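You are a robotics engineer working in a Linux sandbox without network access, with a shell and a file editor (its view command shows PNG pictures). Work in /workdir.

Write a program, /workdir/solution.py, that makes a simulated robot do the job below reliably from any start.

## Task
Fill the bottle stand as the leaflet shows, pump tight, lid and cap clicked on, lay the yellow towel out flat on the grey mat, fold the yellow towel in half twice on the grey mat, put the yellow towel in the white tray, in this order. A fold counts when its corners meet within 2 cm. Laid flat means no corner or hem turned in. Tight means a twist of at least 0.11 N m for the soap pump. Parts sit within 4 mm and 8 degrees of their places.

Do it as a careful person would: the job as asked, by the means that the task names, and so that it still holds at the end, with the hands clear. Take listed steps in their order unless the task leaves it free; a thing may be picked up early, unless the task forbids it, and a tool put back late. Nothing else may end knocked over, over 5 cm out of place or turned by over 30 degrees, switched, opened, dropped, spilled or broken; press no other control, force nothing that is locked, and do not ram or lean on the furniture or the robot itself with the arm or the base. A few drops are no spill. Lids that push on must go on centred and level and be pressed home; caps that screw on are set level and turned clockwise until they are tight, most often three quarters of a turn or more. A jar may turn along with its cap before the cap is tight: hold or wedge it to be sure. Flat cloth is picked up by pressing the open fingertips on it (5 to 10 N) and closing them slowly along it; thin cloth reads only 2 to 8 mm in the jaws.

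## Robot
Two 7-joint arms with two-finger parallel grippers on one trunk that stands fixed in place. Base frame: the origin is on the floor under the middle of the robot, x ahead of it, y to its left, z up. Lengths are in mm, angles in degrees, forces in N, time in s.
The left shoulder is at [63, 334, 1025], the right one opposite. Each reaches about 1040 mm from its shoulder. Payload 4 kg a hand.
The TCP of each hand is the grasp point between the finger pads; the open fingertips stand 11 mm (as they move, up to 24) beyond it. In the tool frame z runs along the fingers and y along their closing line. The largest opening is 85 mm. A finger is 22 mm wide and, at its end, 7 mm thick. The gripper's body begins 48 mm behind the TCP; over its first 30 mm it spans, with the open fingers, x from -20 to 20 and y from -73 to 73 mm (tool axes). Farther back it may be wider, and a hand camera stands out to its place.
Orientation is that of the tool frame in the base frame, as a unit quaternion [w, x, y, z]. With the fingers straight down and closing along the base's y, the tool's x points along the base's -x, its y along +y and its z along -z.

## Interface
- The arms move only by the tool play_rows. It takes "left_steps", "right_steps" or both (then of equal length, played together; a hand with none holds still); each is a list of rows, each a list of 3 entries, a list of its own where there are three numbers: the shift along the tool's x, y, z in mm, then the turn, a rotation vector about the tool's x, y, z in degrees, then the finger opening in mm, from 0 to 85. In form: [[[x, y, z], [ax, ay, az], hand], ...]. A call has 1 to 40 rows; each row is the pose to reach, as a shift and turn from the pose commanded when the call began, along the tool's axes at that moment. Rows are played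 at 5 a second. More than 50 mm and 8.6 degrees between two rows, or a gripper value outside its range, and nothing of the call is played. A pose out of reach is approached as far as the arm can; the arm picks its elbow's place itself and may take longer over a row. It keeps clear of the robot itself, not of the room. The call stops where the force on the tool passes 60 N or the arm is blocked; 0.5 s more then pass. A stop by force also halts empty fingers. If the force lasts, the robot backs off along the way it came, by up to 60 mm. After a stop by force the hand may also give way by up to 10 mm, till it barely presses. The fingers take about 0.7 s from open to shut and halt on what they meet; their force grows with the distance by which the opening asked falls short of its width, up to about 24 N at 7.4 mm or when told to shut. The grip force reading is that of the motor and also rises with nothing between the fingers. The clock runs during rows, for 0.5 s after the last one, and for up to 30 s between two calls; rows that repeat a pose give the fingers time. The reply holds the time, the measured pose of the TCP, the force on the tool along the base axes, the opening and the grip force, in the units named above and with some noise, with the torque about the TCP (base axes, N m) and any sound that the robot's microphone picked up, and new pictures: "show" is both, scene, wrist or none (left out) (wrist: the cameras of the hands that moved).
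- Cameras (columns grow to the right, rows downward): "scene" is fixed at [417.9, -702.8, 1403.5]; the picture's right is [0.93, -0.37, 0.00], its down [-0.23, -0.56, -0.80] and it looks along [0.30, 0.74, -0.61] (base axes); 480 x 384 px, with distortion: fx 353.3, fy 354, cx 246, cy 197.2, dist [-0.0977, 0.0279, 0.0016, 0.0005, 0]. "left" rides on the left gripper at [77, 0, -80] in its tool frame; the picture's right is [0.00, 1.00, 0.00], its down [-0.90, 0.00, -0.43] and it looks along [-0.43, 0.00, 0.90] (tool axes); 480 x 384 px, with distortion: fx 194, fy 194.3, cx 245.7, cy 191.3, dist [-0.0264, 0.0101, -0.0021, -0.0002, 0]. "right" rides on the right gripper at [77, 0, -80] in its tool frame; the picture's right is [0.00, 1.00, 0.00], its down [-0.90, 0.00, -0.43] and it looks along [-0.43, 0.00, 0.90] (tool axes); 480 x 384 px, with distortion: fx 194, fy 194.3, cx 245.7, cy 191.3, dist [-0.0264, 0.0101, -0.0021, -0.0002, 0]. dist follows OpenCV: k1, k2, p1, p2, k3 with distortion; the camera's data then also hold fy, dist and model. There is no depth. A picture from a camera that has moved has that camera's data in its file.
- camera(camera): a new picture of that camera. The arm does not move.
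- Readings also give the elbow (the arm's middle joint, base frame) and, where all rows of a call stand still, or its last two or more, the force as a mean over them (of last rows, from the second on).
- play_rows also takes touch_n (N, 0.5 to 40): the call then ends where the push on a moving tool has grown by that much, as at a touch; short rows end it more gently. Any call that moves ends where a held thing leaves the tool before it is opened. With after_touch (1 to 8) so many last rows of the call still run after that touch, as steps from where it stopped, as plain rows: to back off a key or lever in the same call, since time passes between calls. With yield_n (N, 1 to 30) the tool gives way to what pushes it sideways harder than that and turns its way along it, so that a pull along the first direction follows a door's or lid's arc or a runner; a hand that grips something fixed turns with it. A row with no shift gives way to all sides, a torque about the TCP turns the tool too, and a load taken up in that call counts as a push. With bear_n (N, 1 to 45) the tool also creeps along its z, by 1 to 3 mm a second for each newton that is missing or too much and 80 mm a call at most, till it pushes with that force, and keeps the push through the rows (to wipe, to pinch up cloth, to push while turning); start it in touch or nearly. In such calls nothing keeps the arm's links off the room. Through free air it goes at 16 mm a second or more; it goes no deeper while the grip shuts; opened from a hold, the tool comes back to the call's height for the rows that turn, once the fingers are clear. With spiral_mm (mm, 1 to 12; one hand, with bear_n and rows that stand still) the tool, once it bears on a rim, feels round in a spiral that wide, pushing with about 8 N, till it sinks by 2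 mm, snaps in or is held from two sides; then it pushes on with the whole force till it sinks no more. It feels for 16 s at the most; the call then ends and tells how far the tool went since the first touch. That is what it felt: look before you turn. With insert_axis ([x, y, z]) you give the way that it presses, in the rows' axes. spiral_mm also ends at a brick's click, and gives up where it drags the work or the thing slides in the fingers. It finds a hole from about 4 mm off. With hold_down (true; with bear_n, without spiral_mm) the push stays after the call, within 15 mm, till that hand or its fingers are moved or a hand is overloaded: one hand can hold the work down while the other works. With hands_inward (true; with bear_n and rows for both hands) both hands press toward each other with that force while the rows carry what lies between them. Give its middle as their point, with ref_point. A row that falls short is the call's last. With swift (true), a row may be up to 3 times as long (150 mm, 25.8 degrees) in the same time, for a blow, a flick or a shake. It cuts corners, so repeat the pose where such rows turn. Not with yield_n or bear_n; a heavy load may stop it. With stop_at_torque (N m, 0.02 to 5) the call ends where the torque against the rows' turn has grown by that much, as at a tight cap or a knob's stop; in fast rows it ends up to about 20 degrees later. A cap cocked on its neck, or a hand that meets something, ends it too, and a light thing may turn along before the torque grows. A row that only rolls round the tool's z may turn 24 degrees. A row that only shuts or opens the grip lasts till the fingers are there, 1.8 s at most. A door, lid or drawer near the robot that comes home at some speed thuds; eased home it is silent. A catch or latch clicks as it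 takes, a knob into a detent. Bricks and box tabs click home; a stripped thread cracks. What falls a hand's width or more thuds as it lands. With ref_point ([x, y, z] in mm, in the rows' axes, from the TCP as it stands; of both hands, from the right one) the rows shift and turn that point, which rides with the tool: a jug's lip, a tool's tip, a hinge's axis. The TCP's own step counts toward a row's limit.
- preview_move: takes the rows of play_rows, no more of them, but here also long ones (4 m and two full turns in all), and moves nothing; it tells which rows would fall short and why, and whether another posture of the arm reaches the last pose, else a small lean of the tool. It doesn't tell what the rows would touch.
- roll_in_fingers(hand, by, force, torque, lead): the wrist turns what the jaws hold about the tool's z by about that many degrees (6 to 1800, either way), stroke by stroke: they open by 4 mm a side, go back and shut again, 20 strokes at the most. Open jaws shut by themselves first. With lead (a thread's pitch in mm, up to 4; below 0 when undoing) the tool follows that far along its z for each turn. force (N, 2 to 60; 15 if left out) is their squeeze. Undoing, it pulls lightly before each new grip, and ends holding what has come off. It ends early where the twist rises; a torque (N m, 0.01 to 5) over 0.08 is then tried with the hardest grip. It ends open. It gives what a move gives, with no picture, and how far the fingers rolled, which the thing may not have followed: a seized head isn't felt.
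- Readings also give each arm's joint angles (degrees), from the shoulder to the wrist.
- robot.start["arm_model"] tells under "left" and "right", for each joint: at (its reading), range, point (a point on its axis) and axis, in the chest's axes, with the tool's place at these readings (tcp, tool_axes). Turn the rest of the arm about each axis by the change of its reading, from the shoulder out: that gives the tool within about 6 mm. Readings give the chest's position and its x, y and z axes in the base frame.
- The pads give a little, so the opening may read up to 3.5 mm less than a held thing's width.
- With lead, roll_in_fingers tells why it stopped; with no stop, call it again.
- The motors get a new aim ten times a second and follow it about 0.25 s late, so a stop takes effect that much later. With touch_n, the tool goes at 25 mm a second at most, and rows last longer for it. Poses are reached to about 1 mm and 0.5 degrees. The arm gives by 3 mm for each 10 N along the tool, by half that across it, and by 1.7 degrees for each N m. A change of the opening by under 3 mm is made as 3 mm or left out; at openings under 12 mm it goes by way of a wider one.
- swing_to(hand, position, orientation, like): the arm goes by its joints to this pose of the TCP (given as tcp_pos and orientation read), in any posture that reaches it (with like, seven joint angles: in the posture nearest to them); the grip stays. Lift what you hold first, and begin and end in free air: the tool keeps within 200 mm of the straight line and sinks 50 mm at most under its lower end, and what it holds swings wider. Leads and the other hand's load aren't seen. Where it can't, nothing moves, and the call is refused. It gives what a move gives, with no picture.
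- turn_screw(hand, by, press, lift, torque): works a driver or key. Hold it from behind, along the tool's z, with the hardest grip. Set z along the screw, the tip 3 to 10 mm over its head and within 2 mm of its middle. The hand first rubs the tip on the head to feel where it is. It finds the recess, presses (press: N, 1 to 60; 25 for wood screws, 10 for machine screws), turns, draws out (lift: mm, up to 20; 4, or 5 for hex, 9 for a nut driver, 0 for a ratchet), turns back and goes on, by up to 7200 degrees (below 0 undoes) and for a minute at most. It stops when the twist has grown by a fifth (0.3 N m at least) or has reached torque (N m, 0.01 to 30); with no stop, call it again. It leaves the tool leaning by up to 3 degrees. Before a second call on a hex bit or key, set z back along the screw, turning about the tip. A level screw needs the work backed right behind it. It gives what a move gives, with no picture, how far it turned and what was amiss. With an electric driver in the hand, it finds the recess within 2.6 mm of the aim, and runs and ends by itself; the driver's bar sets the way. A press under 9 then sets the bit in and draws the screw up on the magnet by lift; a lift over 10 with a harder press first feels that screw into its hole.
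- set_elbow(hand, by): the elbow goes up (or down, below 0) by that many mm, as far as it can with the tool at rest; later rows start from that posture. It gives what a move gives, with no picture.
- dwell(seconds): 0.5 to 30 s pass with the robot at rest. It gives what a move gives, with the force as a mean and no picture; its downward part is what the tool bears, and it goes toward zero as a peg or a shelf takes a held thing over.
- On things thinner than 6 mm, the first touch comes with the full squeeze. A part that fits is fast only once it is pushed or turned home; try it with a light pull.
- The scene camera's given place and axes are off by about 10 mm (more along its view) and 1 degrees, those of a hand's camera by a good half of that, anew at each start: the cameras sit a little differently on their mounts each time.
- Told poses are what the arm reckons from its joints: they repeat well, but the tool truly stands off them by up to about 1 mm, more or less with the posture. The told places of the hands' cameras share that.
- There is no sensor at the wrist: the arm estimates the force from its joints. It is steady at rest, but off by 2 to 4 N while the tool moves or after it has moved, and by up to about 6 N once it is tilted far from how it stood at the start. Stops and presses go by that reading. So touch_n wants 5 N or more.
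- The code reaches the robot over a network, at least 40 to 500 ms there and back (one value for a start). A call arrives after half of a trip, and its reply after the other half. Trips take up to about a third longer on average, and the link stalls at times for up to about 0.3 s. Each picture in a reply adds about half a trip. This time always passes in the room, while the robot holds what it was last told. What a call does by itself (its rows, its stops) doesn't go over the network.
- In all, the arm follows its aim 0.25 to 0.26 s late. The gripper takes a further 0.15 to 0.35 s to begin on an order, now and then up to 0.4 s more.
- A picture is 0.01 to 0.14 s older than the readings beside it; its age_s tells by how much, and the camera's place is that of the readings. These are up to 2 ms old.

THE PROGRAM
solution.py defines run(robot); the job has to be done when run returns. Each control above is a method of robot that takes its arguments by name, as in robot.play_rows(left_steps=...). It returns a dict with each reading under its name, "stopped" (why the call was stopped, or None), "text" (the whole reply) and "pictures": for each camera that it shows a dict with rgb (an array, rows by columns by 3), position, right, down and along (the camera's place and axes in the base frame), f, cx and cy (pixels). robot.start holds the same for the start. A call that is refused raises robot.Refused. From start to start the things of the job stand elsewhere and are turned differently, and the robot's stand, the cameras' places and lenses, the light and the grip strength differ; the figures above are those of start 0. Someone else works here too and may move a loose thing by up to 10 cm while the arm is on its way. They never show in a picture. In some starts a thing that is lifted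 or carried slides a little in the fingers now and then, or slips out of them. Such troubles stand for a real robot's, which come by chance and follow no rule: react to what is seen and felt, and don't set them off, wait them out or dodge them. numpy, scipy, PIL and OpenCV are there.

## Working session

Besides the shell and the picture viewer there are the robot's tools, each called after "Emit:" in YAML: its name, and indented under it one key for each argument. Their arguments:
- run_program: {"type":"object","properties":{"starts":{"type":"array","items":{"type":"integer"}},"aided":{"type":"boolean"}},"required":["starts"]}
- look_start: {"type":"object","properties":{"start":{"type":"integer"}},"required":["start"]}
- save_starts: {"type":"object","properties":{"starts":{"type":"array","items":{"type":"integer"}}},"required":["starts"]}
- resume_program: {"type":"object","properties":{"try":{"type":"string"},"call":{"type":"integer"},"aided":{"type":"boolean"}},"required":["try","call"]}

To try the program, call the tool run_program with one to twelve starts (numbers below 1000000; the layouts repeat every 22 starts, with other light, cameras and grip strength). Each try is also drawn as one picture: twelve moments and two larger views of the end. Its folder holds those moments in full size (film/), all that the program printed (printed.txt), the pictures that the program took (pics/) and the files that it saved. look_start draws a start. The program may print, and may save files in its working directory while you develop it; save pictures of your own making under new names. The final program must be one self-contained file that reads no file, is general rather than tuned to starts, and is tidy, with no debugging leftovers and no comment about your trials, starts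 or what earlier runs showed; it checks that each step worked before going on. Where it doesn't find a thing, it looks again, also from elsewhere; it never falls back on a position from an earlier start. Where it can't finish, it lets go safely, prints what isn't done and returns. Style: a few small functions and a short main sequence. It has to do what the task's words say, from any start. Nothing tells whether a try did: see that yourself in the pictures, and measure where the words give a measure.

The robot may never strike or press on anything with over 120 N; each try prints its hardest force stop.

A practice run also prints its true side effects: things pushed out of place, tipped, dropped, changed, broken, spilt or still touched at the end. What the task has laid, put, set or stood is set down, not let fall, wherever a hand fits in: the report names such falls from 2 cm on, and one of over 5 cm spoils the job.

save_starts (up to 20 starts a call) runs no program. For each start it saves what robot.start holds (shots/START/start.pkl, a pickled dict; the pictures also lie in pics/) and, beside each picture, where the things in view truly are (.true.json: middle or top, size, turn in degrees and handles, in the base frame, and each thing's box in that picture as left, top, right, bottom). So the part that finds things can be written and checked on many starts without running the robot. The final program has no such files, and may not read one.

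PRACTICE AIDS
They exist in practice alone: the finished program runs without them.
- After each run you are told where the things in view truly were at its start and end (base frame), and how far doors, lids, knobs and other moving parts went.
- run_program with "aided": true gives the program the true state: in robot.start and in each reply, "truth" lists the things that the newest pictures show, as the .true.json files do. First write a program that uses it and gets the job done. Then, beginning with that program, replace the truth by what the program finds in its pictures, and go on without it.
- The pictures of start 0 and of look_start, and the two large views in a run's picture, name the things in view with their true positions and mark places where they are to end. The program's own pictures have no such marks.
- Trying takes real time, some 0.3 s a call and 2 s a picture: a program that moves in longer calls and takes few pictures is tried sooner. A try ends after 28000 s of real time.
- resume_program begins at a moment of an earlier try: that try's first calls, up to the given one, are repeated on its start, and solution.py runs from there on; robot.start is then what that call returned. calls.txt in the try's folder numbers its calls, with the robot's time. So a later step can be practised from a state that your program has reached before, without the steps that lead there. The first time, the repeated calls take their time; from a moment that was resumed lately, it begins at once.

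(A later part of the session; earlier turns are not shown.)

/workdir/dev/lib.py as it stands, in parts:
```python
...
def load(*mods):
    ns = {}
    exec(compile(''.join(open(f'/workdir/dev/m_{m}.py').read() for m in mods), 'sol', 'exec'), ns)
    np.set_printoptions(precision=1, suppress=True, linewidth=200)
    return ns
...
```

```bash
cd /workdir; awk '/PLAN soap pump/{c++} c>=1 && c<=3' runs/020_start12/log.txt | cut -c1-260 | sed -e 's/q=\[[^]]*\]//' | head -90 | grep -v camera; grep -E "holder" runs/020_start12/log.txt | cut -c1-200
```

```text
PLAN soap pump 0.55 direct 0.55 now 0.55 seat 0.62 True 0 pick [98.2  3.8 18.6] [ 18.6   0.7 -98.3] put [   0.   -0. -100.] [ 65.5 -75.5   0. ]
#148 t=297.6 rt=560 play_rows {'swift': True} | l n=12 p=[618.1, 479.3, 809.9] w=85.1 gf=0.1 F=[1.0, -0.9, 1.1] Tz=0.07 
UNMOVED soap pump 0.75 [1.  0.1 0. ]
#150 t=299.3 rt=564 play_rows {} | l n=4 p=[618.1, 479.6, 809.0] w=47.2 gf=0.1 F=[1.4, -1.5, 1.7] Tz=0.08 
#151 t=300.1 rt=566 play_rows {} | l n=1 p=[618.2, 479.6, 809.1] w=47.2 gf=0.0 F=[1.3, -1.3, 1.7] Tz=0.09 
#152 t=302.2 rt=569 play_rows {'touch_n': 8.0} | l n=8 p=[624.3, 478.4, 773.6] w=47.2 gf=0.1 F=[-1.0, -0.7, 1.4] Tz=0.16 
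#153 t=303.6 rt=572 play_rows {} | l n=1 p=[624.8, 479.5, 774.9] w=30.4 gf=43.6 F=[-0.2, 0.3, 0.7] Tz=0.19 
GRIP soap pump 30.4 43.6 [-0.2  0.3  0.7] [ 0.  -0.   1.1]
#154 t=312.7 rt=595 play_rows {} | l n=40 p=[748.3, 489.8, 951.4] w=30.4 gf=44.2 F=[-0.9, 1.6, -3.3] Tz=-0.17 
SLIDE soap pump 0.03 [-0.  -0.   8.3]
TRUTH held soap pump err [-2.1  1.4  1.1] yaw 13.11 true [765.0, 483.0, 922.0] 152.0 1
UNMOVED soap bottle 0.73 [ 5.1 -2.7  0. ]
TROUBLE the soap bottle has moved
#156 t=314.6 rt=601 play_rows {} | l n=5 p=[748.2, 489.8, 951.4] w=30.4 gf=44.1 F=[-0.8, 1.5, -3.2] Tz=-0.18 
#157 t=323.2 rt=627 play_rows {} | l n=40 p=[617.0, 133.3, 821.1] w=30.4 gf=43.8 F=[0.6, -1.8, 1.7] Tz=0.3 
#158 t=324.2 rt=630 play_rows {} | l n=2 p=[617.1, 134.0, 795.9] w=30.4 gf=43.7 F=[0.0, -1.6, 0.6] Tz=0.06 
#159 t=326.0 rt=635 play_rows {'touch_n': 6.0} | l n=5 p=[617.1, 134.0, 778.4] w=30.4 gf=43.4 F=[0.8, -0.9, 1.3] Tz=0.26  >> stopped in row 5 (left hand): the force on the tool changed by as much as was asked; the commanded pose 
#160 t=327.1 rt=637 play_rows {} | l n=1 p=[617.6, 134.0, 778.4] w=46.4 gf=0.1 F=[1.0, -0.1, 0.3] Tz=0.05 
#161 t=329.5 rt=640 play_rows {} | l n=8 p=[610.5, 133.5, 925.0] w=46.4 gf=0.1 F=[0.5, -1.5, -0.1] Tz=-0.06 
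#162 t=331.7 rt=643 play_rows {'swift': True} | l n=8 p=[528.8, 427.0, 1012.3] w=85.1 gf=0.1 F=[0.0, -2.8, 0.5] Tz=0.18 
#164 t=334.7 rt=650 play_rows {'swift': True} | l n=8 p=[589.8, 269.4, 919.5] w=85.1 gf=0.1 F=[1.8, -1.4, 1.4] Tz=0.54 
#166 t=339.1 rt=657 play_rows {'swift': True} | l n=12 p=[523.9, 595.2, 919.6] w=85.1 gf=0.1 F=[-0.3, -0.1, -0.1] Tz=0.02 
CONFIRM bottle stand 0.39 [ 0.5 -0.6  0. ] [ 0.   0.  -0.1]
CONFIRM dosing cap 0.89 [0.2 0.  0. ] [-0.  -0.   0.3]
CONFIRM vented lid 0.81 [ 0.2 -0.1  0. ] [-0.   0.  -0.1]
CONFIRM soap pump 0.76 [-0.7  2.1  3.7] [-24.8   1.4  -5.3]
CONFIRM pump holder 0.67 [ 0.6 -0.6  0. ] [-0.  -0.  25.5]
#168 t=342.4 rt=664 play_rows {'swift': True} | l n=8 p=[676.8, 289.5, 919.5] w=85.1 gf=0.0 F=[-1.8, -0.6, -1.6] Tz=0.01 
#170 t=345.8 rt=671 play_rows {'swift': True} | l n=8 p=[469.6, 200.6, 918.9] w=85.1 gf=0.1 F=[-0.2, -0.5, -0.8] Tz=0.02 
#172 t=349.7 rt=678 play_rows {'swift': True} | l n=12 p=[570.0, -17.8, 920.3] w=85.1 gf=0.1 F=[2.1, -1.3, 1.7] Tz=0.51 
CONFIRM soap pump 0.83 [ 1.2 -2.7 -3. ] [ 1.2 -1.3  1.5]
TRUTH inspect soap pump err [-1.9  1.7  5.6] yaw -127.99 true [650.0, 128.0, 768.0] 115.0 100
PLAN soap pump 0.52 direct 0.52 now 0.80 seat 0.59 True 0 pick [-98.4  -4.1 -17.2] [ 17.2   0.7 -98.5] put [ -0.   0. 100.] [ 52.8 -84.9   0. ]
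#174 t=357.1 rt=691 play_rows {'swift': True} | l n=21 p=[612.1, 133.2, 822.9] w=85.1 gf=0.1 F=[0.0, -0.6, 0.5] Tz=0.21 
UNMOVED soap pump 0.65 [-0.9  0.7 -0. ]
#176 t=358.7 rt=695 play_rows {} | l n=4 p=[611.3, 132.8, 813.1] w=47.2 gf=0.1 F=[0.0, -0.3, 1.6] Tz=-0.14 
#177 t=359.5 rt=696 play_rows {} | l n=1 p=[612.6, 132.8, 814.4] w=47.2 gf=0.0 F=[0.3, -0.4, 1.0] Tz=-0.07 
#178 t=361.7 rt=699 play_rows {'touch_n': 8.0} | l n=8 p=[618.4, 133.5, 778.4] w=47.2 gf=0.1 F=[0.7, -0.3, 1.9] Tz=0.17 
#179 t=363.5 rt=703 play_rows {} | l n=1 p=[618.5, 133.7, 778.7] w=30.7 gf=43.6 F=[0.7, -0.4, 1.9] Tz=0.13 
GRIP soap pump 30.7 43.6 [ 0.7 -0.4  1.9] [0.4 0.4 0.2]
#180 t=371.9 rt=725 play_rows {} | l n=38 p=[752.0, 489.6, 951.2] w=30.7 gf=43.7 F=[-1.1, 1.1, -2.0] Tz=-0.06 
SLIDE soap pump 0.26 [-0.  -0.   1.2]
TRUTH held soap pump err [-5.5  2.6  1.1] yaw 34.68 true [767.0, 481.0, 922.0] 145.0 0
#182 t=373.2 rt=729 play_rows {} | l n=2 p=[751.1, 488.9, 945.6] w=30.7 gf=43.6 F=[-1.3, 0.7, -1.7] Tz=-0.34 
#183 t=373.9 rt=731 play_rows {} | l n=1 p=[752.0, 490.7, 944.5] w=30.7 gf=44.0 F=[-1.6, -0.5, -2.2] Tz=-0.16 
#184 t=378.4 rt=743 play_rows {'touch_n': 6.0} | l n=21 p=[751.7, 490.8, 860.8] w=30.7 gf=43.6 F=[-1.0, 0.7, 0.0] Tz=-0.14  >> stopped in row 20 (left hand): the force on the tool changed by as much as was asked; the commanded
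INSERT soap pump [ 0.2  1.1 10.4] [-0.2 -0.  -0.1] [-1.   0.7  0. ]
#185 t=379.8 rt=746 play_rows {'bear_n': 8, 'insert_axis': [-1.0, -0.0, -0.01]} | l n=4 p=[751.6, 490.9, 860.7] w=30.7 gf=44.0 F=[-1.7, 0.4, 7.8] Tz=-0.14 
PRESS soap pump [ 0.1  1.1 10.4] [-1.7  0.4  7.8]
#186 t=381.4 rt=750 play_rows {} | l n=1 p=[751.5, 490.8, 860.6] w=46.7 gf=0.1 F=[-1.3, 0.6, -1.0] Tz=-0.1 
#187 t=383.6 rt=753 play_rows {} | l n=8 p=[732.6, 520.8, 917.5] w=46.7 gf=0.0 F=[-1.0, 0.7, -2.0] Tz=-0.18 
#188 t=385.7 rt=756 play_rows {'swift': True} | l n=7 p=[722.2, 624.6, 935.1] w=85.1 gf=0.0 F=[-0.5, -0.1, 0.4] Tz=-0.02 
#190 t=389.4 rt=762 play_rows {'swift': True} | l n=7 p=[627.0, 445.4, 935.3] w=85.1 gf=0.1 F=[0.3, -0.8, 1.3] Tz=0.0 
#192 t=390.8 rt=765 play_rows {} | l n=2 p=[626.7, 446.6, 984.4] w=85.1 gf=0.1 F=[-0.4, -1.4, 0.1] Tz=0.05 
#193 t=396.3 rt=772 swing_to {'hand': 'left', 'position': [784.33, 327.93, 984.52], 'like': [15.99, 63.49, 0.0, 24.0, 0.0, 91.29, -90.8], 'orientation': [-0.19, 0.74, 0.58, 0.27]} | l n=0 p=[784.8, 328.2, 984.3] w=85.1 gf=0.1 F=[1.5, 0.9, 2.1] Tz=0.46 q=[19, 6
#194 t=397.7 rt=774 play_rows {'swift': True} | l n=4 p=[784.1, 327.3, 935.4] w=85.1 gf=0.0 F=[0.6, -1.1, 0.7] Tz=0.37 
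CONFIRM soap pump 0.62 [ 1.4 -2.1  7.4] [ 5.2  3.1 -0.3]
CONFIRM soap bottle 0.92 [-0.7  0.6  0. ] [-0.   0.   0.1]
TRUTH inspect soap pump err [ 1.3 -1.9  0.3] yaw -5.5 true [766.0, 484.0, 831.0] 146.0 6
PLAN soap pump 0.77 direct 0.77 now 0.78 seat 0.78 True 0 pick [-63.5 -74.4 -20.8] [  5.7  22.3 -97.3] put [-85.2  49.5 -17.4] [ 15.   -8.7 -98.5]
#196 t=404.8 rt=788 play_rows {'swift': True} | l n=17 p=[759.8, 460.7, 930.2] w=85.1 gf=0.0 F=[0.3, -1.0, -0.2] Tz=0.11 
UNMOVED soap pump 0.93 [-0.9  0.6 -0. ]
#198 t=406.6 rt=792 play_rows {} | l n=5 p=[759.7, 460.8, 911.3] w=47.2 gf=0.0 F=[0.4, -0.6, 0.7] Tz=0.08 
#199 t=407.4 rt=793 play_rows {} | l n=1 p=[759.8, 460.0, 912.1] w=47.2 gf=0.0 F=[0.3, -0.3, 0.3] Tz=0.08 
#200 t=409.5 rt=797 play_rows {'touch_n': 8.0} | l n=8 p=[762.1, 469.0, 876.3] w=47.2 gf=0.0 F=[0.0, -1.9, 1.4] Tz=0.2 
#201 t=411.1 rt=800 play_rows {} | l n=1 p=[762.5, 468.6, 876.1] w=30.7 gf=43.9 F=[-0.8, -1.3, 1.2] Tz=0.14 
GRIP soap pump 30.7 43.9 [-0.8 -1.3  1.2] [ 0.4  0.1 -0.4]
#202 t=420.2 rt=821 play_rows {} | l n=40 p=[760.2, 473.5, 953.7] w=30.7 gf=43.1 F=[-0.3, -2.1, -0.5] Tz=0.17 
#203 t=425.4 rt=834 play_rows {} | l n=23 p=[757.8, 477.0, 969.8] w=30.7 gf=43.3 F=[-1.0, -0.5, -0.3] Tz=0.14 
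SLIDE soap pump 0.59 [-0.  -0.   2.6]
TRUTH held soap pump err [-0.9 -0.9  0.3] yaw -6.12 true [769.0, 472.0, 924.0] 66.0 2
UNMOVED soap bottle 0.87 [-0.4  1.  -0. ]
#205 t=426.6 rt=838 play_rows {} | l n=2 p=[756.6, 476.5, 961.6] w=30.7 gf=44.0 F=[0.2, -0.7, -1.2] Tz=0.15 
#206 t=427.4 rt=841 play_rows {} | l n=1 p=[757.6, 477.9, 959.8] w=30.7 gf=43.3 F=[-0.4, -1.4, -0.6] Tz=0.13 
#207 t=431.7 rt=850 play_rows {'touch_n': 6.0} | l n=21 p=[757.9, 478.0, 875.9] w=30.7 gf=43.5 F=[-0.7, -1.2, 0.8] Tz=0.12  >> stopped in row 19 (left hand): the force on the tool changed by as much as was asked; the commanded 
SEARCH pump holder 0.73 [655.7 444.  739.5] [98.3 18.3  0. ] [ -0.  -0. 100.]
CONFIRM pump holder 0.67 [ 0.6 -0.6  0. ] [-0.  -0.  25.5]
```

```bash
cd /workdir; cat dev/m_towel.py
```

```text
# ---------------------------------------------------------------- the towel

HEM_EDGE, PLAIN_EDGE, SIDE = 292.0, 312.0, 302.0
PIXEL, MAP_REACH = 2.0, 640
YELLOW = colour((255, 300), (0.7, 9), (30, 999))
Corner = namedtuple("Corner", "p inward hem score")
Edge = namedtuple("Edge", "ends inward score")
Pinch = namedtuple("Pinch", "point axes opening sweep")
K = dict(drag_inset=36, twist=0, stretch=0, lag=0, d1=34, k1=9, side1=16, apex1=90, end1=10, open1=24, retreat=1.0,
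         d2=34, sweep2=1, lean2=0, force=8, k2=12, along2=70, apex2=100, end2=14, open2=28, s3=28, lift='edge', along3=55, d3=38, always=0)


def reddish(rgb):
    return rgb[..., 0] > 135


def crossing(p, way, other, other_way):
    """Where two lines meet."""
    return p + way * np.linalg.lstsq(np.c_[way, -other_way], other - p, rcond=None)[0][0]


class Cloth:
    """The towel's outline as the views show it on a map, and the corners and edges on it."""

    def __init__(self, views, plane, tray):
        self.plane, grid = plane, plane.grid(MAP_REACH, PIXEL)
        yellow, bright = (np.fmin.reduce([view.votes(grid, test) for view in views]) for test in (YELLOW, reddish))
        self.yellow, unseen = ndimage.binary_opening(yellow > 0), np.isnan(yellow)
        hems = (bright > 0) & (ndimage.distance_transform_edt(~self.yellow) < 8.5) & (abs(tray.local(grid)[..., :2]).max(-1) > 128)
        cloth = cv2.morphologyEx((self.yellow | hems).astype(np.uint8), cv2.MORPH_CLOSE, cv2.getStructuringElement(cv2.MORPH_ELLIPSE, (11, 11)))
        ring = max(cv2.findContours(cloth, cv2.RETR_EXTERNAL, cv2.CHAIN_APPROX_NONE)[0], key=cv2.contourArea, default=None)
        self.area = 0.0 if ring is None else cv2.contourArea(ring) * PIXEL ** 2
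        self.whole, self.corners = False, []
        if self.area > 3000:
            columns, rows = ring[:, 0].T
            self.whole = ndimage.binary_dilation(unseen, iterations=2)[rows, columns].mean() < 0.02
            points = grid[np.r_[rows, rows[0]], np.r_[columns, columns[0]]]
            run = np.r_[0, np.cumsum(norm(np.diff(points, axis=0)))]
            self.ring = np.stack([np.interp(np.arange(0, run[-1], PIXEL), run, c) for c in points.T], -1)
            self.middle = grid[cv2.drawContours(np.zeros_like(cloth), [ring], 0, 1, -1) > 0].mean(0)
            self.corners = sorted(self.find_corners(), key=lambda corner: -corner.score)

    def cells(self, points):
        return tuple(np.clip((self.plane.local(points)[..., :2] + MAP_REACH) / PIXEL, 0, len(self.yellow) - 1).round().astype(int).T)

    def find_corners(self):
        """Bends of the outline; the towel's own corners are square and sharp, with the white hem along one arm."""
        ring = self.ring
        back, ahead = (unit(np.roll(ring, shift, 0) - ring) for shift in (15, -15))
        bend = np.where(np.cross(ahead, back)[:, 2] > 0, (back * ahead).sum(1), -1)
        for k in np.nonzero((bend > -0.7) & (bend == ndimage.maximum_filter1d(bend, 25, mode="wrap")))[0]:
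            arms = [ring[(k + side * np.arange(4, 26)) % len(ring)] for side in (1, -1)]
            ways = [unit(arm[11:].mean(0) - arm[:11].mean(0)) for arm in arms]
            p = crossing(arms[0].mean(0), ways[0], arms[1].mean(0), ways[1])
            white = [1 - min(self.yellow[self.cells(arm[6:] + depth * side * cross(UP, way))].mean() for depth in (5, 9, 12))
                     for arm, way, side in zip(arms, ways, (1, -1))]
            score = 1 - abs(angle_between(*ways) - 90) / 45 - norm(p - ring[k]) / 30 - 0.5 * (1 - abs(white[0] - white[1]))
            yield Corner(p if norm(p - ring[k]) < 12 else ring[k], unit(back[k] + ahead[k]), ways[np.argmax(white)], score)

    def edges(self):
        """Straight stretches of the outline; the towel's own edges run along its stripes or square to them."""
        ring, smooth = self.ring, ndimage.gaussian_filter(self.yellow.astype(np.float32), 1.5)
        slope = (ndimage.sobel(smooth, 0) + 1j * ndimage.sobel(smooth, 1)) * np.exp(1j * np.radians(heading(self.plane.R[:, 0])))
        bends = [norm(ring[:, :2] - p).argmin() for p in cv2.approxPolyDP(ring[:, None, :2].astype(np.float32), 5, True)[:, 0]]
        edges = []
        for first, last in product(bends, repeat=2):
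            piece = np.roll(ring, -first, 0)[:(last - first) % len(ring) + 1]
            inward = cross(UP, level(piece[-1] - piece[0]))
            if 150 < norm(piece[-1] - piece[0]) < 340 and abs((piece - piece[0]) @ inward).max() < 17:
                stripes = slope[self.cells(piece[8:-8] + np.arange(9, 26, 2)[:, None, None] * inward)] * np.exp(-1j * np.radians(heading(inward)))
                square = (abs(stripes) ** 2 * np.cos(4 * np.angle(stripes))).sum() / ((abs(stripes) ** 2).sum() + 10)
                corners = [next((corner for corner in self.corners if norm(corner.p - p) < 18), Corner(p, 0, 0, 0)) for p in piece[[0, -1]]]
                ends = np.array([corner.p for corner in corners])
                edges.append(Edge(ends, inward, min(1, norm(ends[1] - ends[0]) / SIDE) + 0.6 * (square - 1) + 0.3 * sum(max(0, c.score) for c in corners)))
        return [edge for edge in edges if edge.score > 0.35 and not any(other.score > edge.score and other.inward @ edge.inward > 0.9 for other in edges)]

    def length(self, first, second):
        """The length that the towel's edge has between two of its corners."""
        way = unit(second.p - first.p)
        return HEM_EDGE if abs(first.hem @ way) + abs(second.hem @ way) > 1 else PLAIN_EDGE

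    def bounds(self, quad):
        """The four corners of the outline, whose sides should run about as those of the given ones do."""
        quad, lines = quad + self.middle - quad.mean(0), []
        for k in range(4):
            side = frame((quad[k - 1] + quad[k]) / 2, heading(quad[k] - quad[k - 1]))
            along, across, _ = side.local(self.ring).T
            near = (abs(along) < 0.4 * norm(quad[k] - quad[k - 1])) & (abs(across) < 50)
            slope, offset = np.polyfit(along[near], across[near], 1) if near.sum() > 10 else (0, 0)
            lines.append((side.at(0, offset), side.R @ (1, slope, 0)))
        return np.array([crossing(*lines[k], *lines[(k + 1) % 4]) for k in range(4)])

    def flat(self):
        """The four corners in turn if the towel lies out to its full size, else None."""
        corners = sorted(self.corners[:4], key=lambda corner: heading(corner.p - self.middle))
        if len(corners) < 4 or min(corner.score for corner in corners) < 0.2:
            return None
        short = [self.length(corners[k - 1], corners[k]) - norm(corners[k].p - corners[k - 1].p) for k in range(4)]
        skew = norm(corners[0].p - corners[2].p) - norm(corners[1].p - corners[3].p)
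        log('FLAT', np.array(short), skew, self.area / HEM_EDGE / PLAIN_EDGE)
        if max(short) < 16 and abs(skew) < 45 and self.area > 0.95 * HEM_EDGE * PLAIN_EDGE:
            return np.array([corner.p for corner in corners])
        return None

    def still_there(self, view):
        """Whether a new view has cloth just inside the outline and none outside it."""
        inward = np.cross(UP, unit(np.roll(self.ring, -4, 0) - np.roll(self.ring, 4, 0)))
        points = np.r_[self.ring + 7 * inward, self.ring - 7 * inward]
        shown = view.shows(points)
        seen = view.colours(points[shown])
        inside = np.arange(len(points))[shown] < len(self.ring)
        wrong = np.where(inside, ~(YELLOW(seen) | PAPER(seen) & reddish(seen)), YELLOW(seen))
        log('STILL', int(shown.sum()), wrong.sum() / max(60, len(wrong)))
        return wrong.sum() / max(60, len(wrong)) < 0.2


def tips_at(point, R, opening=0):
    """The place of the TCP that has the fingertips astride a point, their lowest edge at its height."""
    return point - tip_length(opening) * R[:, 2] + 9 * np.clip(8 * R[2, 0], -1, 1) * R[:, 0] + abs(R[2, 1]) * opening / 2 * UP


def pinch_at(hand, point, azimuth, opening=44, sweep=0 * UP):
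    """A pinch with the camera toward the azimuth that leans, both fingertips level, as little as the arm's reach allows."""
    for tilt in sorted(range(-40, 57, 4), key=abs):
        R = aim(azimuth, tilt)
        if min(hand.ease(tips_at(point + rise * UP, R), R, 38) for rise in (0, 30)) > 0.2:
            break
    return Pinch(point, R, opening, sweep)


def pinch_across(hand, point, inward, side):
    """A pinch in which one finger pins the cloth at the point while the other sweeps its edge up against it."""
    return pinch_at(hand, point - 22 * inward, heading(inward) + side, 44, 22 * inward)


def held_way(hand, steps):
    """Poses of the tool that take pinched cloth through points, each with the camera's azimuth there."""
    way = []
    for point, azimuth in steps:
        R = hand.within_reach(point + 30 * UP, aim(azimuth))
        way.append((tips_at(point, R), R))
    return way


def arc(start, end, apex):
    """Points on the way of an edge that is folded over."""
    return [start + (end - start) * share + rise * apex * UP
            for share, rise in ((0.1, 0.5), (0.35, 1), (0.6, 1), (0.88, 0.5), (1, 0))]


def descent(end, way, length, drag):
    """Points on the way of hanging cloth that is laid down backward and drawn taut."""
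    return [end + (length * ahead + drag * rest) * way + (length * rise + 7) * UP
            for ahead, rest, rise in ((1, 1, 1.07), (0.7, 0.8, 0.87), (0.4, 0.55, 0.66), (0.16, 0.35, 0.38), (0.03, 0.25, 0.14), (0, 0, 0.03), (0, 0, 0))]


class Laundry:
    """The towel and its tray. A plan is {hand: (pinch, way)}."""

    def __init__(self, rig, mat, things):
        self.rig, self.mat, self.top = rig, mat, mat.p[2]
        self.side = np.sign(mat.local(things[0].p)[1])
        self.spot = frame(mat.at(-10, -6 * self.side), heading(mat.R[:, 0]))
        self.where = mat.at(150, -260 * self.side)
        self.tray = Thing("white tray", [(block((-115, 115), (-115, 115), (21, 25)), WHITE)], sides=4)
        self.walls = Body([Solid(block((111, 115), (-115, 115), (0, 25)) @ turn(a * UP)) for a in range(0, 360, 90)])
        self.obstacles = [*things, self.walls, leaflet(mat.at(200, 205 * self.side), mat.R)]
        self.find_tray()

    def stow(self, *hands):
        for hand in hands:
            if norm(hand.p - hand.rest[0]) > 20:
                self.rig.fly(hand, *hand.rest, 85, self.top + 190)

    def views(self, target, above=330):
        hand = self.rig.nearest(target)
        self.stow(self.rig.other(hand))
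        return [look(hand, target, hand.bearing(target) + side, 70, above, self.top + HEADROOM) for side in (-30, 30)]

    def see(self, height=3, above=330):
        """The towel, from where it was last, else from other places."""
        places = [self.mat.at(0, 0), self.mat.at(100, -330 * self.side), self.mat.at(-100, -350 * self.side), self.mat.at(200, 0)]
        for place in places + places:
            self.cloth = Cloth(self.views(self.where, above), frame(self.mat.p + height * UP, heading(self.mat.R[:, 0])), self.tray)
            self.where, above = at_height(self.cloth.middle, self.top) if self.cloth.area > 3000 else place, 360
            if self.cloth.whole:
                self.note(self.cloth)
                return self.cloth
        raise Trouble("the towel is not to be seen")

    # Handling

    def rate(self, plan):
        """How well the arms can follow a plan: 1 is with ease, under 0 not at all."""
        poses = {hand: [(tips_at(at_height(pinch.point, self.top + 3), pinch.axes, pinch.opening), pinch.axes), *way] for hand, (pinch, way) in plan.items()}
        scores = [4 * hand.ease(p, R, 25) for hand in plan for p, R in poses[hand]]
        if min(scores) > 0:
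            for hand, (pinch, _) in plan.items():
                points = np.concatenate([hand_points(p, R, pinch.opening) for p, R in poses[hand]])
                scores += [(body.gap(points) - 4) / 20 for body in self.obstacles]
            for pair in zip(*poses.values()) if len(plan) > 1 else []:
                scores.append((cdist(*(hand.spine(*pose) for hand, pose in zip(plan, pair))).min() - 115) / 60)
                scores.append((cdist(*(hand_points(*pose, 44) for pose in pair)).min() - 30) / 60)
        tilt = max(angle_between(R[:, 2], -UP) for hand in plan for _, R in (poses[hand][0], poses[hand][-1]))
        return min(scores) if min(scores) <= 0 else min(0.6, *scores) * (1 - tilt / 150)

    def pinch(self, plan):
        """Presses the open fingers on the cloth, shuts them and lifts a little; tells what each hand holds."""
        rig = self.rig
        self.stow(*(hand for hand in rig.hands if hand not in plan or len(plan) > 1 and norm(hand.p - plan[rig.other(hand)][0].point) < 350))
        for hand, ((point, R, opening, _), _) in plan.items():
            rig.fly(hand, tips_at(point + 45 * UP, R, opening), R, opening, self.top + 170)
        self.cloth.still_there(photograph(hand))
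        rig.follow({hand: [(tips_at(point + 3 * UP, R, opening), R, None)] for hand, ((point, R, opening, _), _) in plan.items()}, step=15)
        for hand, ((_, _, opening, sweep), _) in plan.items():
            shut = [0, 0, 0, 0.22, 0.44, 0.66, 1, 1, 1, 1] if sweep.any() else [0, 0, 0, 1, 1]
            rig.play({hand: [(hand.p + swept * sweep, hand.R, opening * (1 - share)) for share, swept in zip(shut, [0] * K['lag'] + shut)]},
                     bear_n=K['force'], insert_axis=(-UP @ hand.R).tolist())
        rig.play({hand: [(hand.p + lift * UP, hand.R, 0) for lift in (8, 16, 16)] for hand in plan})
        log('PINCH', {hand.name: float(hand.read("width")) for hand in plan})
        return np.array([hand.read("width") for hand in plan])

    def carry(self, ways):
        self.rig.follow({hand: [(p, R, 0) for p, R in way] for hand, way in ways.items()}, step=28)
        log('HELD', {hand.name: (float(hand.read("width")), hand.read("ft_force").tolist()) for hand in ways})
        if min(hand.read("width") for hand in ways) < 1.5:
            raise Trouble("the towel has slipped out of the fingers")

    def release(self, hands, opening, away=0 * UP):
        """Opens the fingers, low over the table, and draws them off the cloth."""
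        drop = min(hand.p[2] for hand in hands) - self.top - 70
        if drop > 0:
            self.rig.play(self.rig.tracks({hand: [(hand.p - drop * UP, None, None)] for hand in hands}, 28.0, 7.0))
        self.rig.play({hand: [(hand.p + abs(hand.R[2, 1]) * opening / 2 * UP, hand.R, opening)] * 5 for hand in hands})
        self.rig.follow({hand: [(p, hand.within_reach(p, hand.R), None) for p in (
            hand.p + 15 * away + 2 * UP, hand.p + 35 * away + 7 * UP, hand.p + 45 * away + 35 * UP, hand.p + 45 * away + 80 * UP)]
            for hand in hands})

    # Laying out

    def lay_plan(self, edge, way, hands):
        """Lifts the towel by both ends of an edge and lays it down so that it reaches out that way from the hands."""
        start, twist = frame(edge.ends.mean(0), heading(edge.inward)), wrap(heading(way) - heading(edge.inward))
        down = descent(self.spot.p - SIDE / 2 * way, way, SIDE - 30, 30)
        steps = [(start.p + (down[0] - start.p) * (0.25, 0.25, 0.4), 0.2), (start.p + (down[0] - start.p) * (0.6, 0.6, 0.8), 0.6),
                 *((p, 1) for p in down)]

        @lru_cache(None)
        def part(number, side):
            hand, aside, across = hands[number], start.local(edge.ends[number])[1], abs(side) == 90
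            held, azimuth = np.array([K['d1'] if across else 26, aside - np.sign(aside) * (16 if across else 26), 0]), heading(edge.inward) + side
            pinch = pinch_across(hand, start.place(held), edge.inward, side) if across else pinch_at(hand, start.place(held), azimuth)
            plan = {hand: (pinch, held_way(hand, [(p + turn(share * twist * UP) @ start.R @ held, azimuth + share * twist) for p, share in steps]))}
            return plan if self.rate(plan) > 0 else None

        for sides in sorted(product((90, -90, 45, -45, 135, -135, 0, 180), repeat=2), key=lambda sides: abs(np.abs(sides) - 90).sum() + 0.1 * (sides[1] - sides[0])):
            if part(0, sides[0]) and part(1, sides[1]) and self.rate({**part(0, sides[0]), **part(1, sides[1])}) > 0:
                return {**part(0, sides[0]), **part(1, sides[1])}
        return None

    def drag_plan(self, corner, hand, aside, deeper):
        """Draws the towel by a corner across the mat, lifting it clear first where it lies in the way."""
        end, way = self.spot.at(-122, 122 * self.side), self.spot.R @ unit([1, -self.side, 0])
        point, twist = corner.p + (K['drag_inset'] + deeper) * corner.inward, wrap(heading(way) - heading(corner.inward))
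        azimuth = hand.bearing(point) + aside
        if (point - end) @ way > 250 and abs(twist) < 80:
            twist = twist if K['twist'] else 11
            steps = [(point + 30 * UP, 0), (point + (end - point) * 0.4 + 105 * UP, 0.6), (end + 8 * way + 45 * UP, 1), (end - 8 * way + 25 * UP, 1), (end + 9 * UP, 1)]
        else:
            down, twist = descent(end, way, 390, 0), K.get('flip', 0)
            steps = [*((point + (down[0] - point) * (share, share, share ** 0.6), share / 2) for share in (0.15, 0.4, 0.7, 1)), *((p, 1) for p in down)]
        return {hand: (pinch_at(hand, point, azimuth, 48), held_way(hand, [(p, azimuth + share * twist) for p, share in steps]))}

    def choices(self, cloth):
        """Ways to open the towel out: their worth, the places that they take hold of, and how to plan them."""
        on_mat = abs(self.mat.local(cloth.middle)[:2]).max() < 230
        for edge, azimuth in product(cloth.edges() if on_mat else [], range(0, 360, 90)):
            way = self.spot.R @ toward(azimuth)
            twist, first = angle_between(way, edge.inward), cross(UP, unit(way + edge.inward))
            hands = sorted(self.rig.hands, key=lambda hand: -hand.shoulder @ first)
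            if twist < 140:
                yield 1 + edge.score - twist / 600 + 0.1 * way @ self.spot.R[:, 0], edge.ends, partial(self.lay_plan, edge, way, hands)
        for corner, hand, aside, deeper in product(cloth.corners, self.rig.hands, (0, 45, -45, 90, -90), (0, 12, 24, 36)):
            toward_mat = 0 if on_mat else 0.4 * corner.inward @ self.spot.R @ unit([1, -self.side, 0])
            yield (corner.score + toward_mat - abs(aside) / 600 - deeper / 150 - norm(corner.p - hand.shoulder) / 4000,
                   [corner.p], partial(self.drag_plan, corner, hand, aside, deeper))

    def lay(self, plan):
        """Lifts the pinched edge, draws it taut, lets it stop swinging and lays the towel down."""
        self.carry({hand: way[:3] for hand, (_, way) in plan.items()})
        first, second = plan
        apart, slack = level(first.p - second.p), np.clip(PLAIN_EDGE - 30 - norm(first.p - second.p), 0, 50) * K['stretch']
        stop = self.rig.play(self.rig.tracks({first: [(first.p + slack / 2 * apart, None, 0)] + [(None, None, 0)] * 4,
                                              second: [(second.p - slack / 2 * apart, None, 0)] + [(None, None, 0)] * 4}, 3.0, 7.0), touch_n=5)
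        log('STRETCH', slack, bool(stop), [(hand.p - way[2][0]).round().tolist() for hand, (_, way) in plan.items()], [hand.read("ft_force").tolist() for hand in plan])
        self.carry({hand: [(p + ((hand.p - way[2][0]) @ apart) * apart, R) for p, R in way[3:]] for hand, (_, way) in plan.items()})

    def flatten(self):
        """Lays the towel out on the mat till all of it is seen to lie flat there; gives its corners."""
        spurned, laid = [], False
        for _ in range(24):
            cloth = self.see()
            quad = cloth.flat()
            if quad is not None and abs(self.mat.local(quad)[:, :2]).max() < 192 and (laid or not K['always']):
                return quad
            for worth, places, make in sorted(self.choices(cloth), key=lambda choice: 0.5 * sum(
                    norm(p - q) < 25 for p, q in product(choice[1], spurned)) - choice[0]):
                plan = make()
                if plan and self.rate(plan) > 0:
                    break
            else:
                raise Trouble("no corner of the towel is within reach")
            log('PLAN', 'lay' if len(plan) > 1 else 'drag', worth, self.rate(plan), [p[:2].round().tolist() for p in places],
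                [(h.name, round(heading(pinch.axes[:, 0])), bool(pinch.sweep.any()), way[-1][0].round().tolist()) for h, (pinch, way) in plan.items()])
            try:
                widths = self.pinch(plan)
                bad = [pinch.point for (pinch, _), width in zip(plan.values(), widths) if width < 2 or width > 7.4 and len(spurned) < 2]
                spurned = spurned + [min(places, key=lambda p: norm(p - point)) for point in bad] if bad else []
                if not bad:
                    self.where, laid = self.spot.p, len(plan) > 1
                    self.lay(plan) if laid else self.carry({hand: way for hand, (_, way) in plan.items()})
            except Trouble as trouble:
                log('TROUBLE', trouble)
            self.release(plan, 44)
        raise Trouble("the towel does not lie flat")

    # Folding

    def fold_plans(self, hand, start, end, depth, spring, apex):
        """Ways for a hand to pinch across the edge at the start and to lay that edge down at the end."""
        way = level(end - start)
        for side in 90, -90:
            yield (pinch_across(hand, start + depth * way, way, side),
                   held_way(hand, [(p, heading(way) + side) for p in arc(start + depth * way, end - spring * way, apex)]))

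    def fold_once(self, quad):
        """Folds the flat towel with both hands; gives the corners that should now bound it, the open side first."""
        choices = []
        for k, step in product(range(4), (1, -1)):
            a, b, c, d = (quad[(k + step * n) % 4] for n in range(4))
            inset, way = K['side1'] * level(b - a), level(c + d - a - b)
            for left, right in product(*(list(self.fold_plans(hand, start + side * inset, end + side * inset + K['end1'] * UP,
                                                              K['d1'], K['d1'] - K['k1'], K['apex1']))
                                         for hand, start, end, side in zip(self.rig.hands, (a, b), (d, c), (1, -1)))):
                plan = dict(zip(self.rig.hands, (left, right)))
                choices.append((self.rate(plan) * (1.2 + 0.2 * way @ self.spot.R[:, 0]), plan, way, np.array([d, c, (b + c) / 2, (a + d) / 2])))
        worth, plan, way, half = max(choices, key=lambda choice: choice[0])
        log('PLAN fold1', worth, heading(way), [round(heading(p.axes[:, 0])) for p, _ in plan.values()])
        if worth < -0.1:
            raise Trouble("the towel does not lie within reach of both hands")
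        try:
            if self.pinch(plan).min() < 2:
                raise Trouble("the fingers missed the towel")
            self.carry({hand: way for hand, (_, way) in plan.items()})
        finally:
            self.release(plan, K['open1'], way * K['retreat'])
        self.where = half.mean(0)
        return half

    def fold_twice(self, half):
        """Folds the halved towel with one hand; gives the corners that should now bound it, the towel's own first."""
        choices = []
        for hand, (a, b, c, d) in product(self.rig.hands, (half, half[[1, 0, 3, 2]])):
            inset, way = K['along2'] * level(c + d - a - b), level(b - a)
            quarter = np.array([b, c, (c + d) / 2, (a + b) / 2])
            onward = max(self.rate(plan) for plan in self.lifts(quarter))
            for pinch, steps in self.fold_plans(hand, a + inset, b + inset + (6 + K['end2']) * UP, K['d2'], K['d2'] - K['k2'], K['apex2']):
                pinch = pinch._replace(axes=lean(heading(way), K['lean2']) @ pinch.axes, sweep=pinch.sweep * K['sweep2'], point=pinch.point + pinch.sweep * (1 - K['sweep2']))
                choices.append((self.rate({hand: (pinch, steps)}) + min(0, onward), {hand: (pinch, steps)}, way, quarter))
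        worth, plan, way, quarter = max(choices, key=lambda choice: choice[0])
        log('PLAN fold2', worth, heading(way), [(h.name, round(heading(p.axes[:, 0]))) for h, (p, _) in plan.items()])
        if worth < -0.1:
            raise Trouble("the towel does not lie within reach")
        try:
            if self.pinch(plan).min() < 6:
                raise Trouble("the fingers missed a layer of the towel")
            self.carry({hand: way for hand, (_, way) in plan.items()})
        finally:
            self.release(plan, K['open2'], way * K['retreat'])
        self.where = quarter.mean(0)
        return quarter

    def lifts(self, quarter, tray=None):
        """Plans that take the folded towel near the place where its corners meet and, given the tray, lay it in there."""
        along, inward = level(quarter[1] - quarter[0]), level(quarter[3] + quarter[2] - quarter[0] - quarter[1])
        if K['lift'] == 'corner':
            inward = unit(along + inward)
            point, length = quarter[0] + K['s3'] * inward, 212 - K['s3']
            pinches = [(hand, pinch_at(hand, point, azimuth, 85)) for hand, azimuth in product(self.rig.hands, (heading(inward), heading(-inward)))]
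        else:
            point, length = quarter[0] + K['along3'] * along + K['d3'] * inward, 150 - K['d3']
            pinches = [(hand, pinch_across(hand, point, inward, side)) for hand, side in product(self.rig.hands, (90, -90))]
        held = frame(quarter.mean(0), heading(inward)).local(point) * (1, 1, 0)
        for hand, pinch in pinches:
            if tray is None:
                yield {hand: (pinch, [])}
            for way in (tray.R @ toward(a + 45 * (K['lift'] == 'corner')) for a in range(0, 360, 90)) if tray else []:
                twist, end = wrap(heading(way) - heading(inward)), frame(at_height(tray.p, self.top + 10), heading(way)).place(held)
                down = descent(end, way, length, 15)
                lifted, top = point + 0.6 * length * inward + (length + 60) * UP, at_height(down[0], self.top + length + 70)
                steps = [(point + 15 * inward + 60 * UP, 0), (lifted, 0), *((lifted + (top - lifted) * s, s) for s in (0.25, 0.5, 0.75, 1, 1, 1, 1)), *((p, 1) for p in down)]
                yield {hand: (pinch, held_way(hand, [(p, heading(pinch.axes[:, 0]) + share * twist) for p, share in steps]))}

    def find_tray(self):
        for target in (self.mat.at(-80, -350 * self.side), self.mat.at(80, -420 * self.side), self.mat.at(-80, -520 * self.side)):
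            views = self.views(target)
            if find(self.tray, views, frame(target, 0).grid(400, 6.0), [(R, self.top - MAT_THICKNESS) for R, _ in self.tray.rests(0)], [],
                    [10, 10, 0.01, 0.01, 0.01, 5], (10, 4, 2)) > 0.3:
                self.walls.p, self.walls.R = self.tray.p, self.tray.R
                return self.tray
        raise Trouble("the white tray is not to be seen")

    def put_away(self, quarter, tray):
        plan = max(self.lifts(quarter, tray), key=lambda plan: self.rate(plan) - 0.001 * sum(
            norm(turn_of(way[-1][1] @ pinch.axes.T)) for pinch, way in plan.values()))
        log('PLAN tray', self.rate(plan), [(h.name, round(heading(p.axes[:, 0])), w[-1][0].round().tolist()) for h, (p, w) in plan.items()])
        try:
            if self.pinch(plan).min() < 6:
                raise Trouble("the fingers missed a layer of the towel")
            self.carry({hand: way for hand, (_, way) in plan.items()})
        finally:
            self.release(plan, 60)
        self.where = at_height(tray.p, self.top)

    def note(self, cloth):
        pass
```

```bash
cd /workdir; cat dev/m_geometry.py; grep -hE "^F[123] " runs/020_start*/log.txt | python3 -c "
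import sys, json
for l in sys.stdin:
    t, j = l.split(' ', 1); d = json.loads(j); k = d.pop('K')
    print(t, {x: k[x] for x in ('v','d1','along2','open1','end1','lag','retreat')} if t!='F3' else k['lift'], {a: b for a, b in d.items() if a in ('err','moved','spread','true','z','rel','before') and not (t=='F1' and a in ('true','before'))})
" | sed -e 's/\.0//g' -e "s/'//g"
```

```text
from collections import namedtuple
from contextlib import suppress
from functools import lru_cache, partial
from itertools import product

import cv2
import numpy as np
from scipy import ndimage
from scipy.optimize import least_squares
from scipy.spatial import ConvexHull
from scipy.spatial.distance import cdist
from scipy.spatial.transform import Rotation

UP = np.array([0.0, 0.0, 1.0])


class Trouble(Exception):
    """A step did not work."""


class OutOfReach(Trouble):
    """An arm fell short of a pose."""


# ---------------------------------------------------------------- geometry

def norm(v):
    return np.linalg.norm(v, axis=-1)


def unit(v):
    v = np.asarray(v, float)
    return v / np.maximum(norm(v), 1e-9)[..., None]


def cross(a, b):
    return np.array([a[1] * b[2] - a[2] * b[1], a[2] * b[0] - a[0] * b[2], a[0] * b[1] - a[1] * b[0]])


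def wrap(angle, period=360.0):
    return (angle + period / 2) % period - period / 2


def angle_between(a, b):
    return np.degrees(np.arctan2(norm(cross(a, b)), a @ b))


def heading(v):
    return np.degrees(np.arctan2(v[1], v[0]))


def toward(azimuth):
    return np.array([np.cos(np.radians(azimuth)), np.sin(np.radians(azimuth)), 0.0])


def at_height(p, z):
    return np.array([p[0], p[1], z], float)


def level(v):
    """The direction of a vector seen from above."""
    return unit(at_height(v, 0))


def turn(vector):
    """Rotation matrix of a rotation vector in degrees."""
    return cv2.Rodrigues(np.radians(np.asarray(vector, float)))[0]


def turn_of(R):
    return np.degrees(Rotation.from_matrix(R).as_rotvec())


def swing_between(a, b):
    """The smallest rotation that takes one direction to another."""
    return turn(unit(cross(a, b)) * angle_between(a, b))


def lean(azimuth, tilt):
    """The rotation that swings fingers from straight down toward the azimuth."""
    return turn(-tilt * toward(azimuth + 90))


def aim(azimuth, tilt=0.0):
    """Tool axes: camera side toward the azimuth, fingers leaning that way from straight down."""
    return lean(azimuth, tilt) @ turn(azimuth * UP) @ np.diag([1.0, -1.0, -1.0])


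def blend(first, second, share):
    return first @ turn(turn_of(first.T @ second) * share)


def chain(corners, count):
    """Points spread along each leg of a broken line."""
    corners = np.asarray(corners, float)
    return np.concatenate([np.linspace(a, b, count) for a, b in zip(corners[:-1], corners[1:])])


def block(xs, ys, zs):
    """The corners of a box."""
    return np.array(list(product(xs, ys, zs)), float)


def drum(*rings, step=15):
    """Points on rings about the z axis, each given as radius and height."""
    return np.array([radius * toward(a) + z * UP for radius, z in rings for a in range(0, 360, step)])


class Solid:
    """A convex body and the test for its colour."""

    def __init__(self, points, colour=None):
        self.points, self.colour = points, colour
        faces = np.unique(ConvexHull(points).equations.round(3), axis=0)
        self.normals, self.offsets = faces[:, :3], faces[:, 3]

    def gap(self, points):
        return (points @ self.normals.T + self.offsets).max(-1)

    def meets(self, eye, points, margin):
        """Which of the lines from the eye to the points pass through it."""
        rate = (points - eye) @ self.normals.T
        share = (margin - self.normals @ eye - self.offsets) / np.where(abs(rate) > 1e-9, rate, 1e-9)
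        return np.where(rate < 0, share, 0).max(-1) < np.where(rate >= 0, share, 1).min(-1, initial=1)


class Body:
    """Solids with a place and axes. Things stand along their z and face their x."""

    def __init__(self, solids, p=None, R=np.eye(3)):
        self.solids, self.p, self.R = solids, p, R

    def at(self, x, y, z=0.0):
        return self.place(np.stack(np.broadcast_arrays(x, y, z), -1))

    def place(self, points):
        return self.p + points @ self.R.T

    def local(self, points):
        return (points - self.p) @ self.R

    def moved(self, p, R):
        return Body(self.solids, p, R)

    def points(self):
        return self.place(np.concatenate([solid.points for solid in self.solids]))

    def gap(self, points):
        return min(solid.gap(self.local(points)).min() for solid in self.solids)

    def hides(self, eye, points, margin=2.0):
        return np.any([solid.meets(self.local(eye), self.local(points), margin) for solid in self.solids], 0)

    def grid(self, reach, pitch):
        """Points of a square map: rows run along x, columns along y."""
        ticks = np.arange(-reach, reach + pitch / 2, pitch)
        return self.at(ticks[:, None], ticks[None, :])


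def frame(origin, azimuth):
    """Level axes at a point."""
    return Body([], np.array(origin, float), turn(azimuth * UP))

F1 {v: 1, d1: 34, along2: 70, open1: 24, end1: 10, lag: 0, retreat: 1} {err: [[1, 1], [18, -16]], moved: [[4, -1], [4, 1]]}
F2 {v: 1, d1: 34, along2: 70, open1: 24, end1: 10, lag: 0, retreat: 1} {spread: 32, true: [[6, -18], [-9, 4], [23, 0], [5, 0]], z: [3, 8, 3, 25], before: [[6, -18], [-10, 1], [-290, 2], [-290, 1]]}
F1 {v: 2, d1: 28, along2: 50, open1: 40, end1: 10, lag: 1, retreat: 0} {err: [[10, 1], [4, -6]], moved: [[5, -1], [7, -2]]}
F2 {v: 2, d1: 28, along2: 50, open1: 40, end1: 10, lag: 1, retreat: 0} {spread: 52, true: [[9, -8], [3, 2], [-32, 14], [-42, 4]], z: [3, 9, 33, 27], before: [[2, -4], [-5, 0], [-302, 4], [-304, -6]]}
F1 {v: 3, d1: 40, along2: 50, open1: 24, end1: 10, lag: 1, retreat: 1} {err: [[12, 4], [7, -5]], moved: [[1, -1], [7, -2]]}
F2 {v: 4, d1: 40, along2: 50, open1: 24, end1: 10, lag: 1, retreat: 1} {spread: 27, true: [[9, -0], [8, 6], [35, -1], [20, -13]], z: [3, 8, 11, 21], before: [[6, 1], [2, 6], [-297, 1], [-300, -10]]}
F3 corner {spread: [27, 26], rel: [[-14, -0, -5], [4, 16, 1], [9, -10, -5], [1, -5, 8]]}
F1 {v: 4, d1: 40, along2: 70, open1: 24, end1: 10, lag: 0, retreat: 0} {err: [[11, 2], [12, -5]], moved: [[3, 0], [7, -3]]}
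F2 {v: 4, d1: 40, along2: 70, open1: 24, end1: 10, lag: 0, retreat: 0} {spread: 32, true: [[5, -10], [0, 3], [32, 2], [18, -7]], z: [3, 6, -1, 14], before: [[4, -9], [-1, 3], [-308, 1], [-310, -10]]}
F1 {v: 1, d1: 34, along2: 70, open1: 24, end1: 16, lag: 1, retreat: 1} {err: [[-3, -7], [4, -8]], moved: [[-1, 0], [6, 0]]}
F2 {v: 1, d1: 34, along2: 70, open1: 24, end1: 16, lag: 1, retreat: 1} {spread: 38, true: [[-17, 8], [-8, 5], [21, -1], [14, -2]], z: [3, 7, 3, 19], before: [[-9, 7], [-1, 5], [-292, 1], [-300, -4]]}
F3 corner {spread: [38, 112], rel: [[40, -66, -18], [0, 18, -11], [-22, 28, 2], [-18, 20, 26]]}
F1 {v: 2, d1: 34, along2: 70, open1: 24, end1: 10, lag: 1, retreat: 0} {err: [[-1, 3], [16, -10]], moved: [[3, 0], [-3, 1]]}
F2 {v: 2, d1: 34, along2: 70, open1: 24, end1: 10, lag: 1, retreat: 0} {spread: 52, true: [[-3, -16], [-11, 2], [-34, 16], [-46, 13]], z: [4, 6, 43, 33], before: [[4, -17], [-4, -1], [-308, -0], [-311, 1]]}
F1 {v: 2, d1: 28, along2: 70, open1: 24, end1: 16, lag: 0, retreat: 1} {err: [[-2, 0], [2, 1]], moved: [[3, -2], [5, 1]]}
F2 {v: 2, d1: 28, along2: 70, open1: 24, end1: 16, lag: 0, retreat: 1} {spread: 36, true: [[-2, 3], [-2, 3], [34, 0], [12, -1]], z: [3, 9, 7, 26], before: [[-3, 4], [-3, 2], [-288, 2], [-286, 0]]}
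F1 {v: 3, d1: 34, along2: 70, open1: 40, end1: 10, lag: 0, retreat: 1} {err: [[3, 4], [7, -5]], moved: [[4, 0], [3, -1]]}
F2 {v: 3, d1: 34, along2: 70, open1: 40, end1: 10, lag: 0, retreat: 1} {spread: 124, true: [[-11, -4], [-15, 4], [49, -2], [-54, -71]], z: [3, 10, 4, 27], before: [[4, -1], [0, 2], [-307, -0], [-312, -8]]}
F1 {v: 1, d1: 28, along2: 50, open1: 24, end1: 10, lag: 1, retreat: 1} {err: [[14, 18], [23, -22]], moved: [[5, 0], [-6, 8]]}
```

```bash
cd /workdir; grep -hE "^F[123] " runs/020_start14/log.txt | cut -c1-20; ls runs/020_start14/film runs/020_start14/v | head -80 | tr '\n' ' '; cat tools/crops.py | head -30; python3 - <<'E'
import pickle,glob
f=sorted(glob.glob('runs/020_start14/v/*.pkl'))[-1]
d=pickle.load(open(f,'rb')); print([t for t in d['truth'] if 'towel' in t['name']])
E
```

```text
F1 {"n": 121, "K": {
F2 {"n": 144, "K": {
F3 {"n": 156, "K": {
runs/020_start14/film: 00_0s.png 01_28s.png 02_46s.png 03_71s.png 04_95s.png 05_126s.png 06_150s.png 07_192s.png 08_244s.png 09_305s.png 10_358s.png 11_437s.png  runs/020_start14/v: 004_right.pkl 006_right.pkl 008_right.pkl 010_right.pkl 012_right.pkl 018_left.pkl 020_left.pkl 022_left.pkl 024_left.pkl 026_left.pkl 032_right.pkl 034_right.pkl 036_right.pkl 038_right.pkl 040_right.pkl 049_left.pkl 051_left.pkl 055_left.pkl 067_left.pkl 069_left.pkl 073_right.pkl 085_left.pkl 087_left.pkl 091_right.pkl 103_left.pkl 105_left.pkl 109_right.pkl 119_left.pkl 121_left.pkl 123_left.pkl 130_left.pkl 132_left.pkl 134_left.pkl 142_left.pkl 144_left.pkl 146_left.pkl 154_left.pkl 156_left.pkl 158_left.pkl 160_left.pkl 163_right.pkl 171_left.pkl 173_left.pkl 176_right.pkl 184_left.pkl 186_left.pkl 188_left.pkl 197_left.pkl 199_left.pkl import sys; sys.path.insert(0,'/workdir/dev')
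from lib import *
import cv2
ns=load('m_motion','m_view'); np=ns['np']
def crop(view,c,half,out=300):
    px=view.project(np.array(c,float)); d=np.linalg.norm(view.position-c); h=half/d*194*1.15
    M=np.array([[out/2/h,0,out/2-px[0]*out/2/h],[0,out/2/h,out/2-px[1]*out/2/h]])
    return cv2.warpAffine(view.rgb[...,::-1].clip(0,255).astype(np.uint8),M,(out,out),flags=cv2.INTER_CUBIC),M
if __name__=='__main__':
    rows=[]
    for run,cam in (('013_start0','left'),('013_start4','left'),('013_start13','left'),('013_start18','right')):
        V,T,F=calibrated(ns,run); row=[]
        for part,tag,half in (('soap pump','soap pump top',70),('soap pump','soap pump side',70),('soap pump','sur1',70),('gargle bottle','gargle bottle side',55),('freshener jar','sur2',45),('soap bottle','soap bottle side',65)):
            row.append(crop(V[cam,tag],T[part]['centre'],half,280)[0] if (cam,tag) in V else np.zeros((280,280,3),np.uint8))
        rows.append(np.hstack(row)); print(run,T['soap pump'])
    cv2.imwrite('/workdir/viz/a.png',np.vstack(rows))
[{'name': 'yellow towel', 'centre': [621.0, 164.0, 765.0], 'corners': [[712.0, 116.0, 747.0], [655.0, 255.0, 747.0], [550.0, 219.0, 775.0], [578.0, 82.0, 772.0]], 'top_z': 798.0, 'own_corners': [[685.0, 144.0, 747.0], [668.0, 179.0, 747.0], [704.0, 110.0, 755.0], [712.0, 116.0, 747.0]], 'lies_open': 0.22}]
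```

```bash
cd /workdir; mkdir -p viz; cat > tools/zoom.py <<'E'
import sys,pickle,cv2,numpy as np
# zoom.py out cols half size RUN start:pic ...   crops round the towel's true centre
out,cols,half,size,run=sys.argv[1],int(sys.argv[2]),float(sys.argv[3]),int(sys.argv[4]),sys.argv[5]
import glob
tiles=[]
for a in sys.argv[6:]:
    s,n=a.split(':'); f=glob.glob(f'runs/{run}_start{s}/v/{int(n):03d}_*.pkl')[0]
    d=pickle.load(open(f,'rb')); p=d['pic']; t=[t for t in d['truth'] if 'towel' in t['name']]
    c=np.array(t[0]['centre'] if t else (715,90,750.)); A=np.array([p[k] for k in ('right','down','along')])
    l=A@(c-np.array(p['position'])); px=np.array([p['cx'],p['cy']])+p['f']*l[:2]/l[2]; h=half/l[2]*p['f']
    M=np.array([[size/2/h,0,size/2-px[0]*size/2/h],[0,size/2/h,size*0.375-px[1]*size/2/h]])
    im=cv2.warpAffine(np.ascontiguousarray(p['rgb'][...,::-1]),M,(size,size*3//4),flags=cv2.INTER_CUBIC)
    cv2.putText(im,a,(4,14),0,0.5,(0,0,255),1); tiles.append(im)
while len(tiles)%cols: tiles.append(np.zeros_like(tiles[0]))
cv2.imwrite(out,np.vstack([np.hstack(tiles[i:i+cols]) for i in range(0,len(tiles),cols)]))
E
python3 tools/zoom.py viz/a.png 3 150 480 020 14:123 14:134 14:142 14:144 14:146 14:156
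```

```text
(no output)
```

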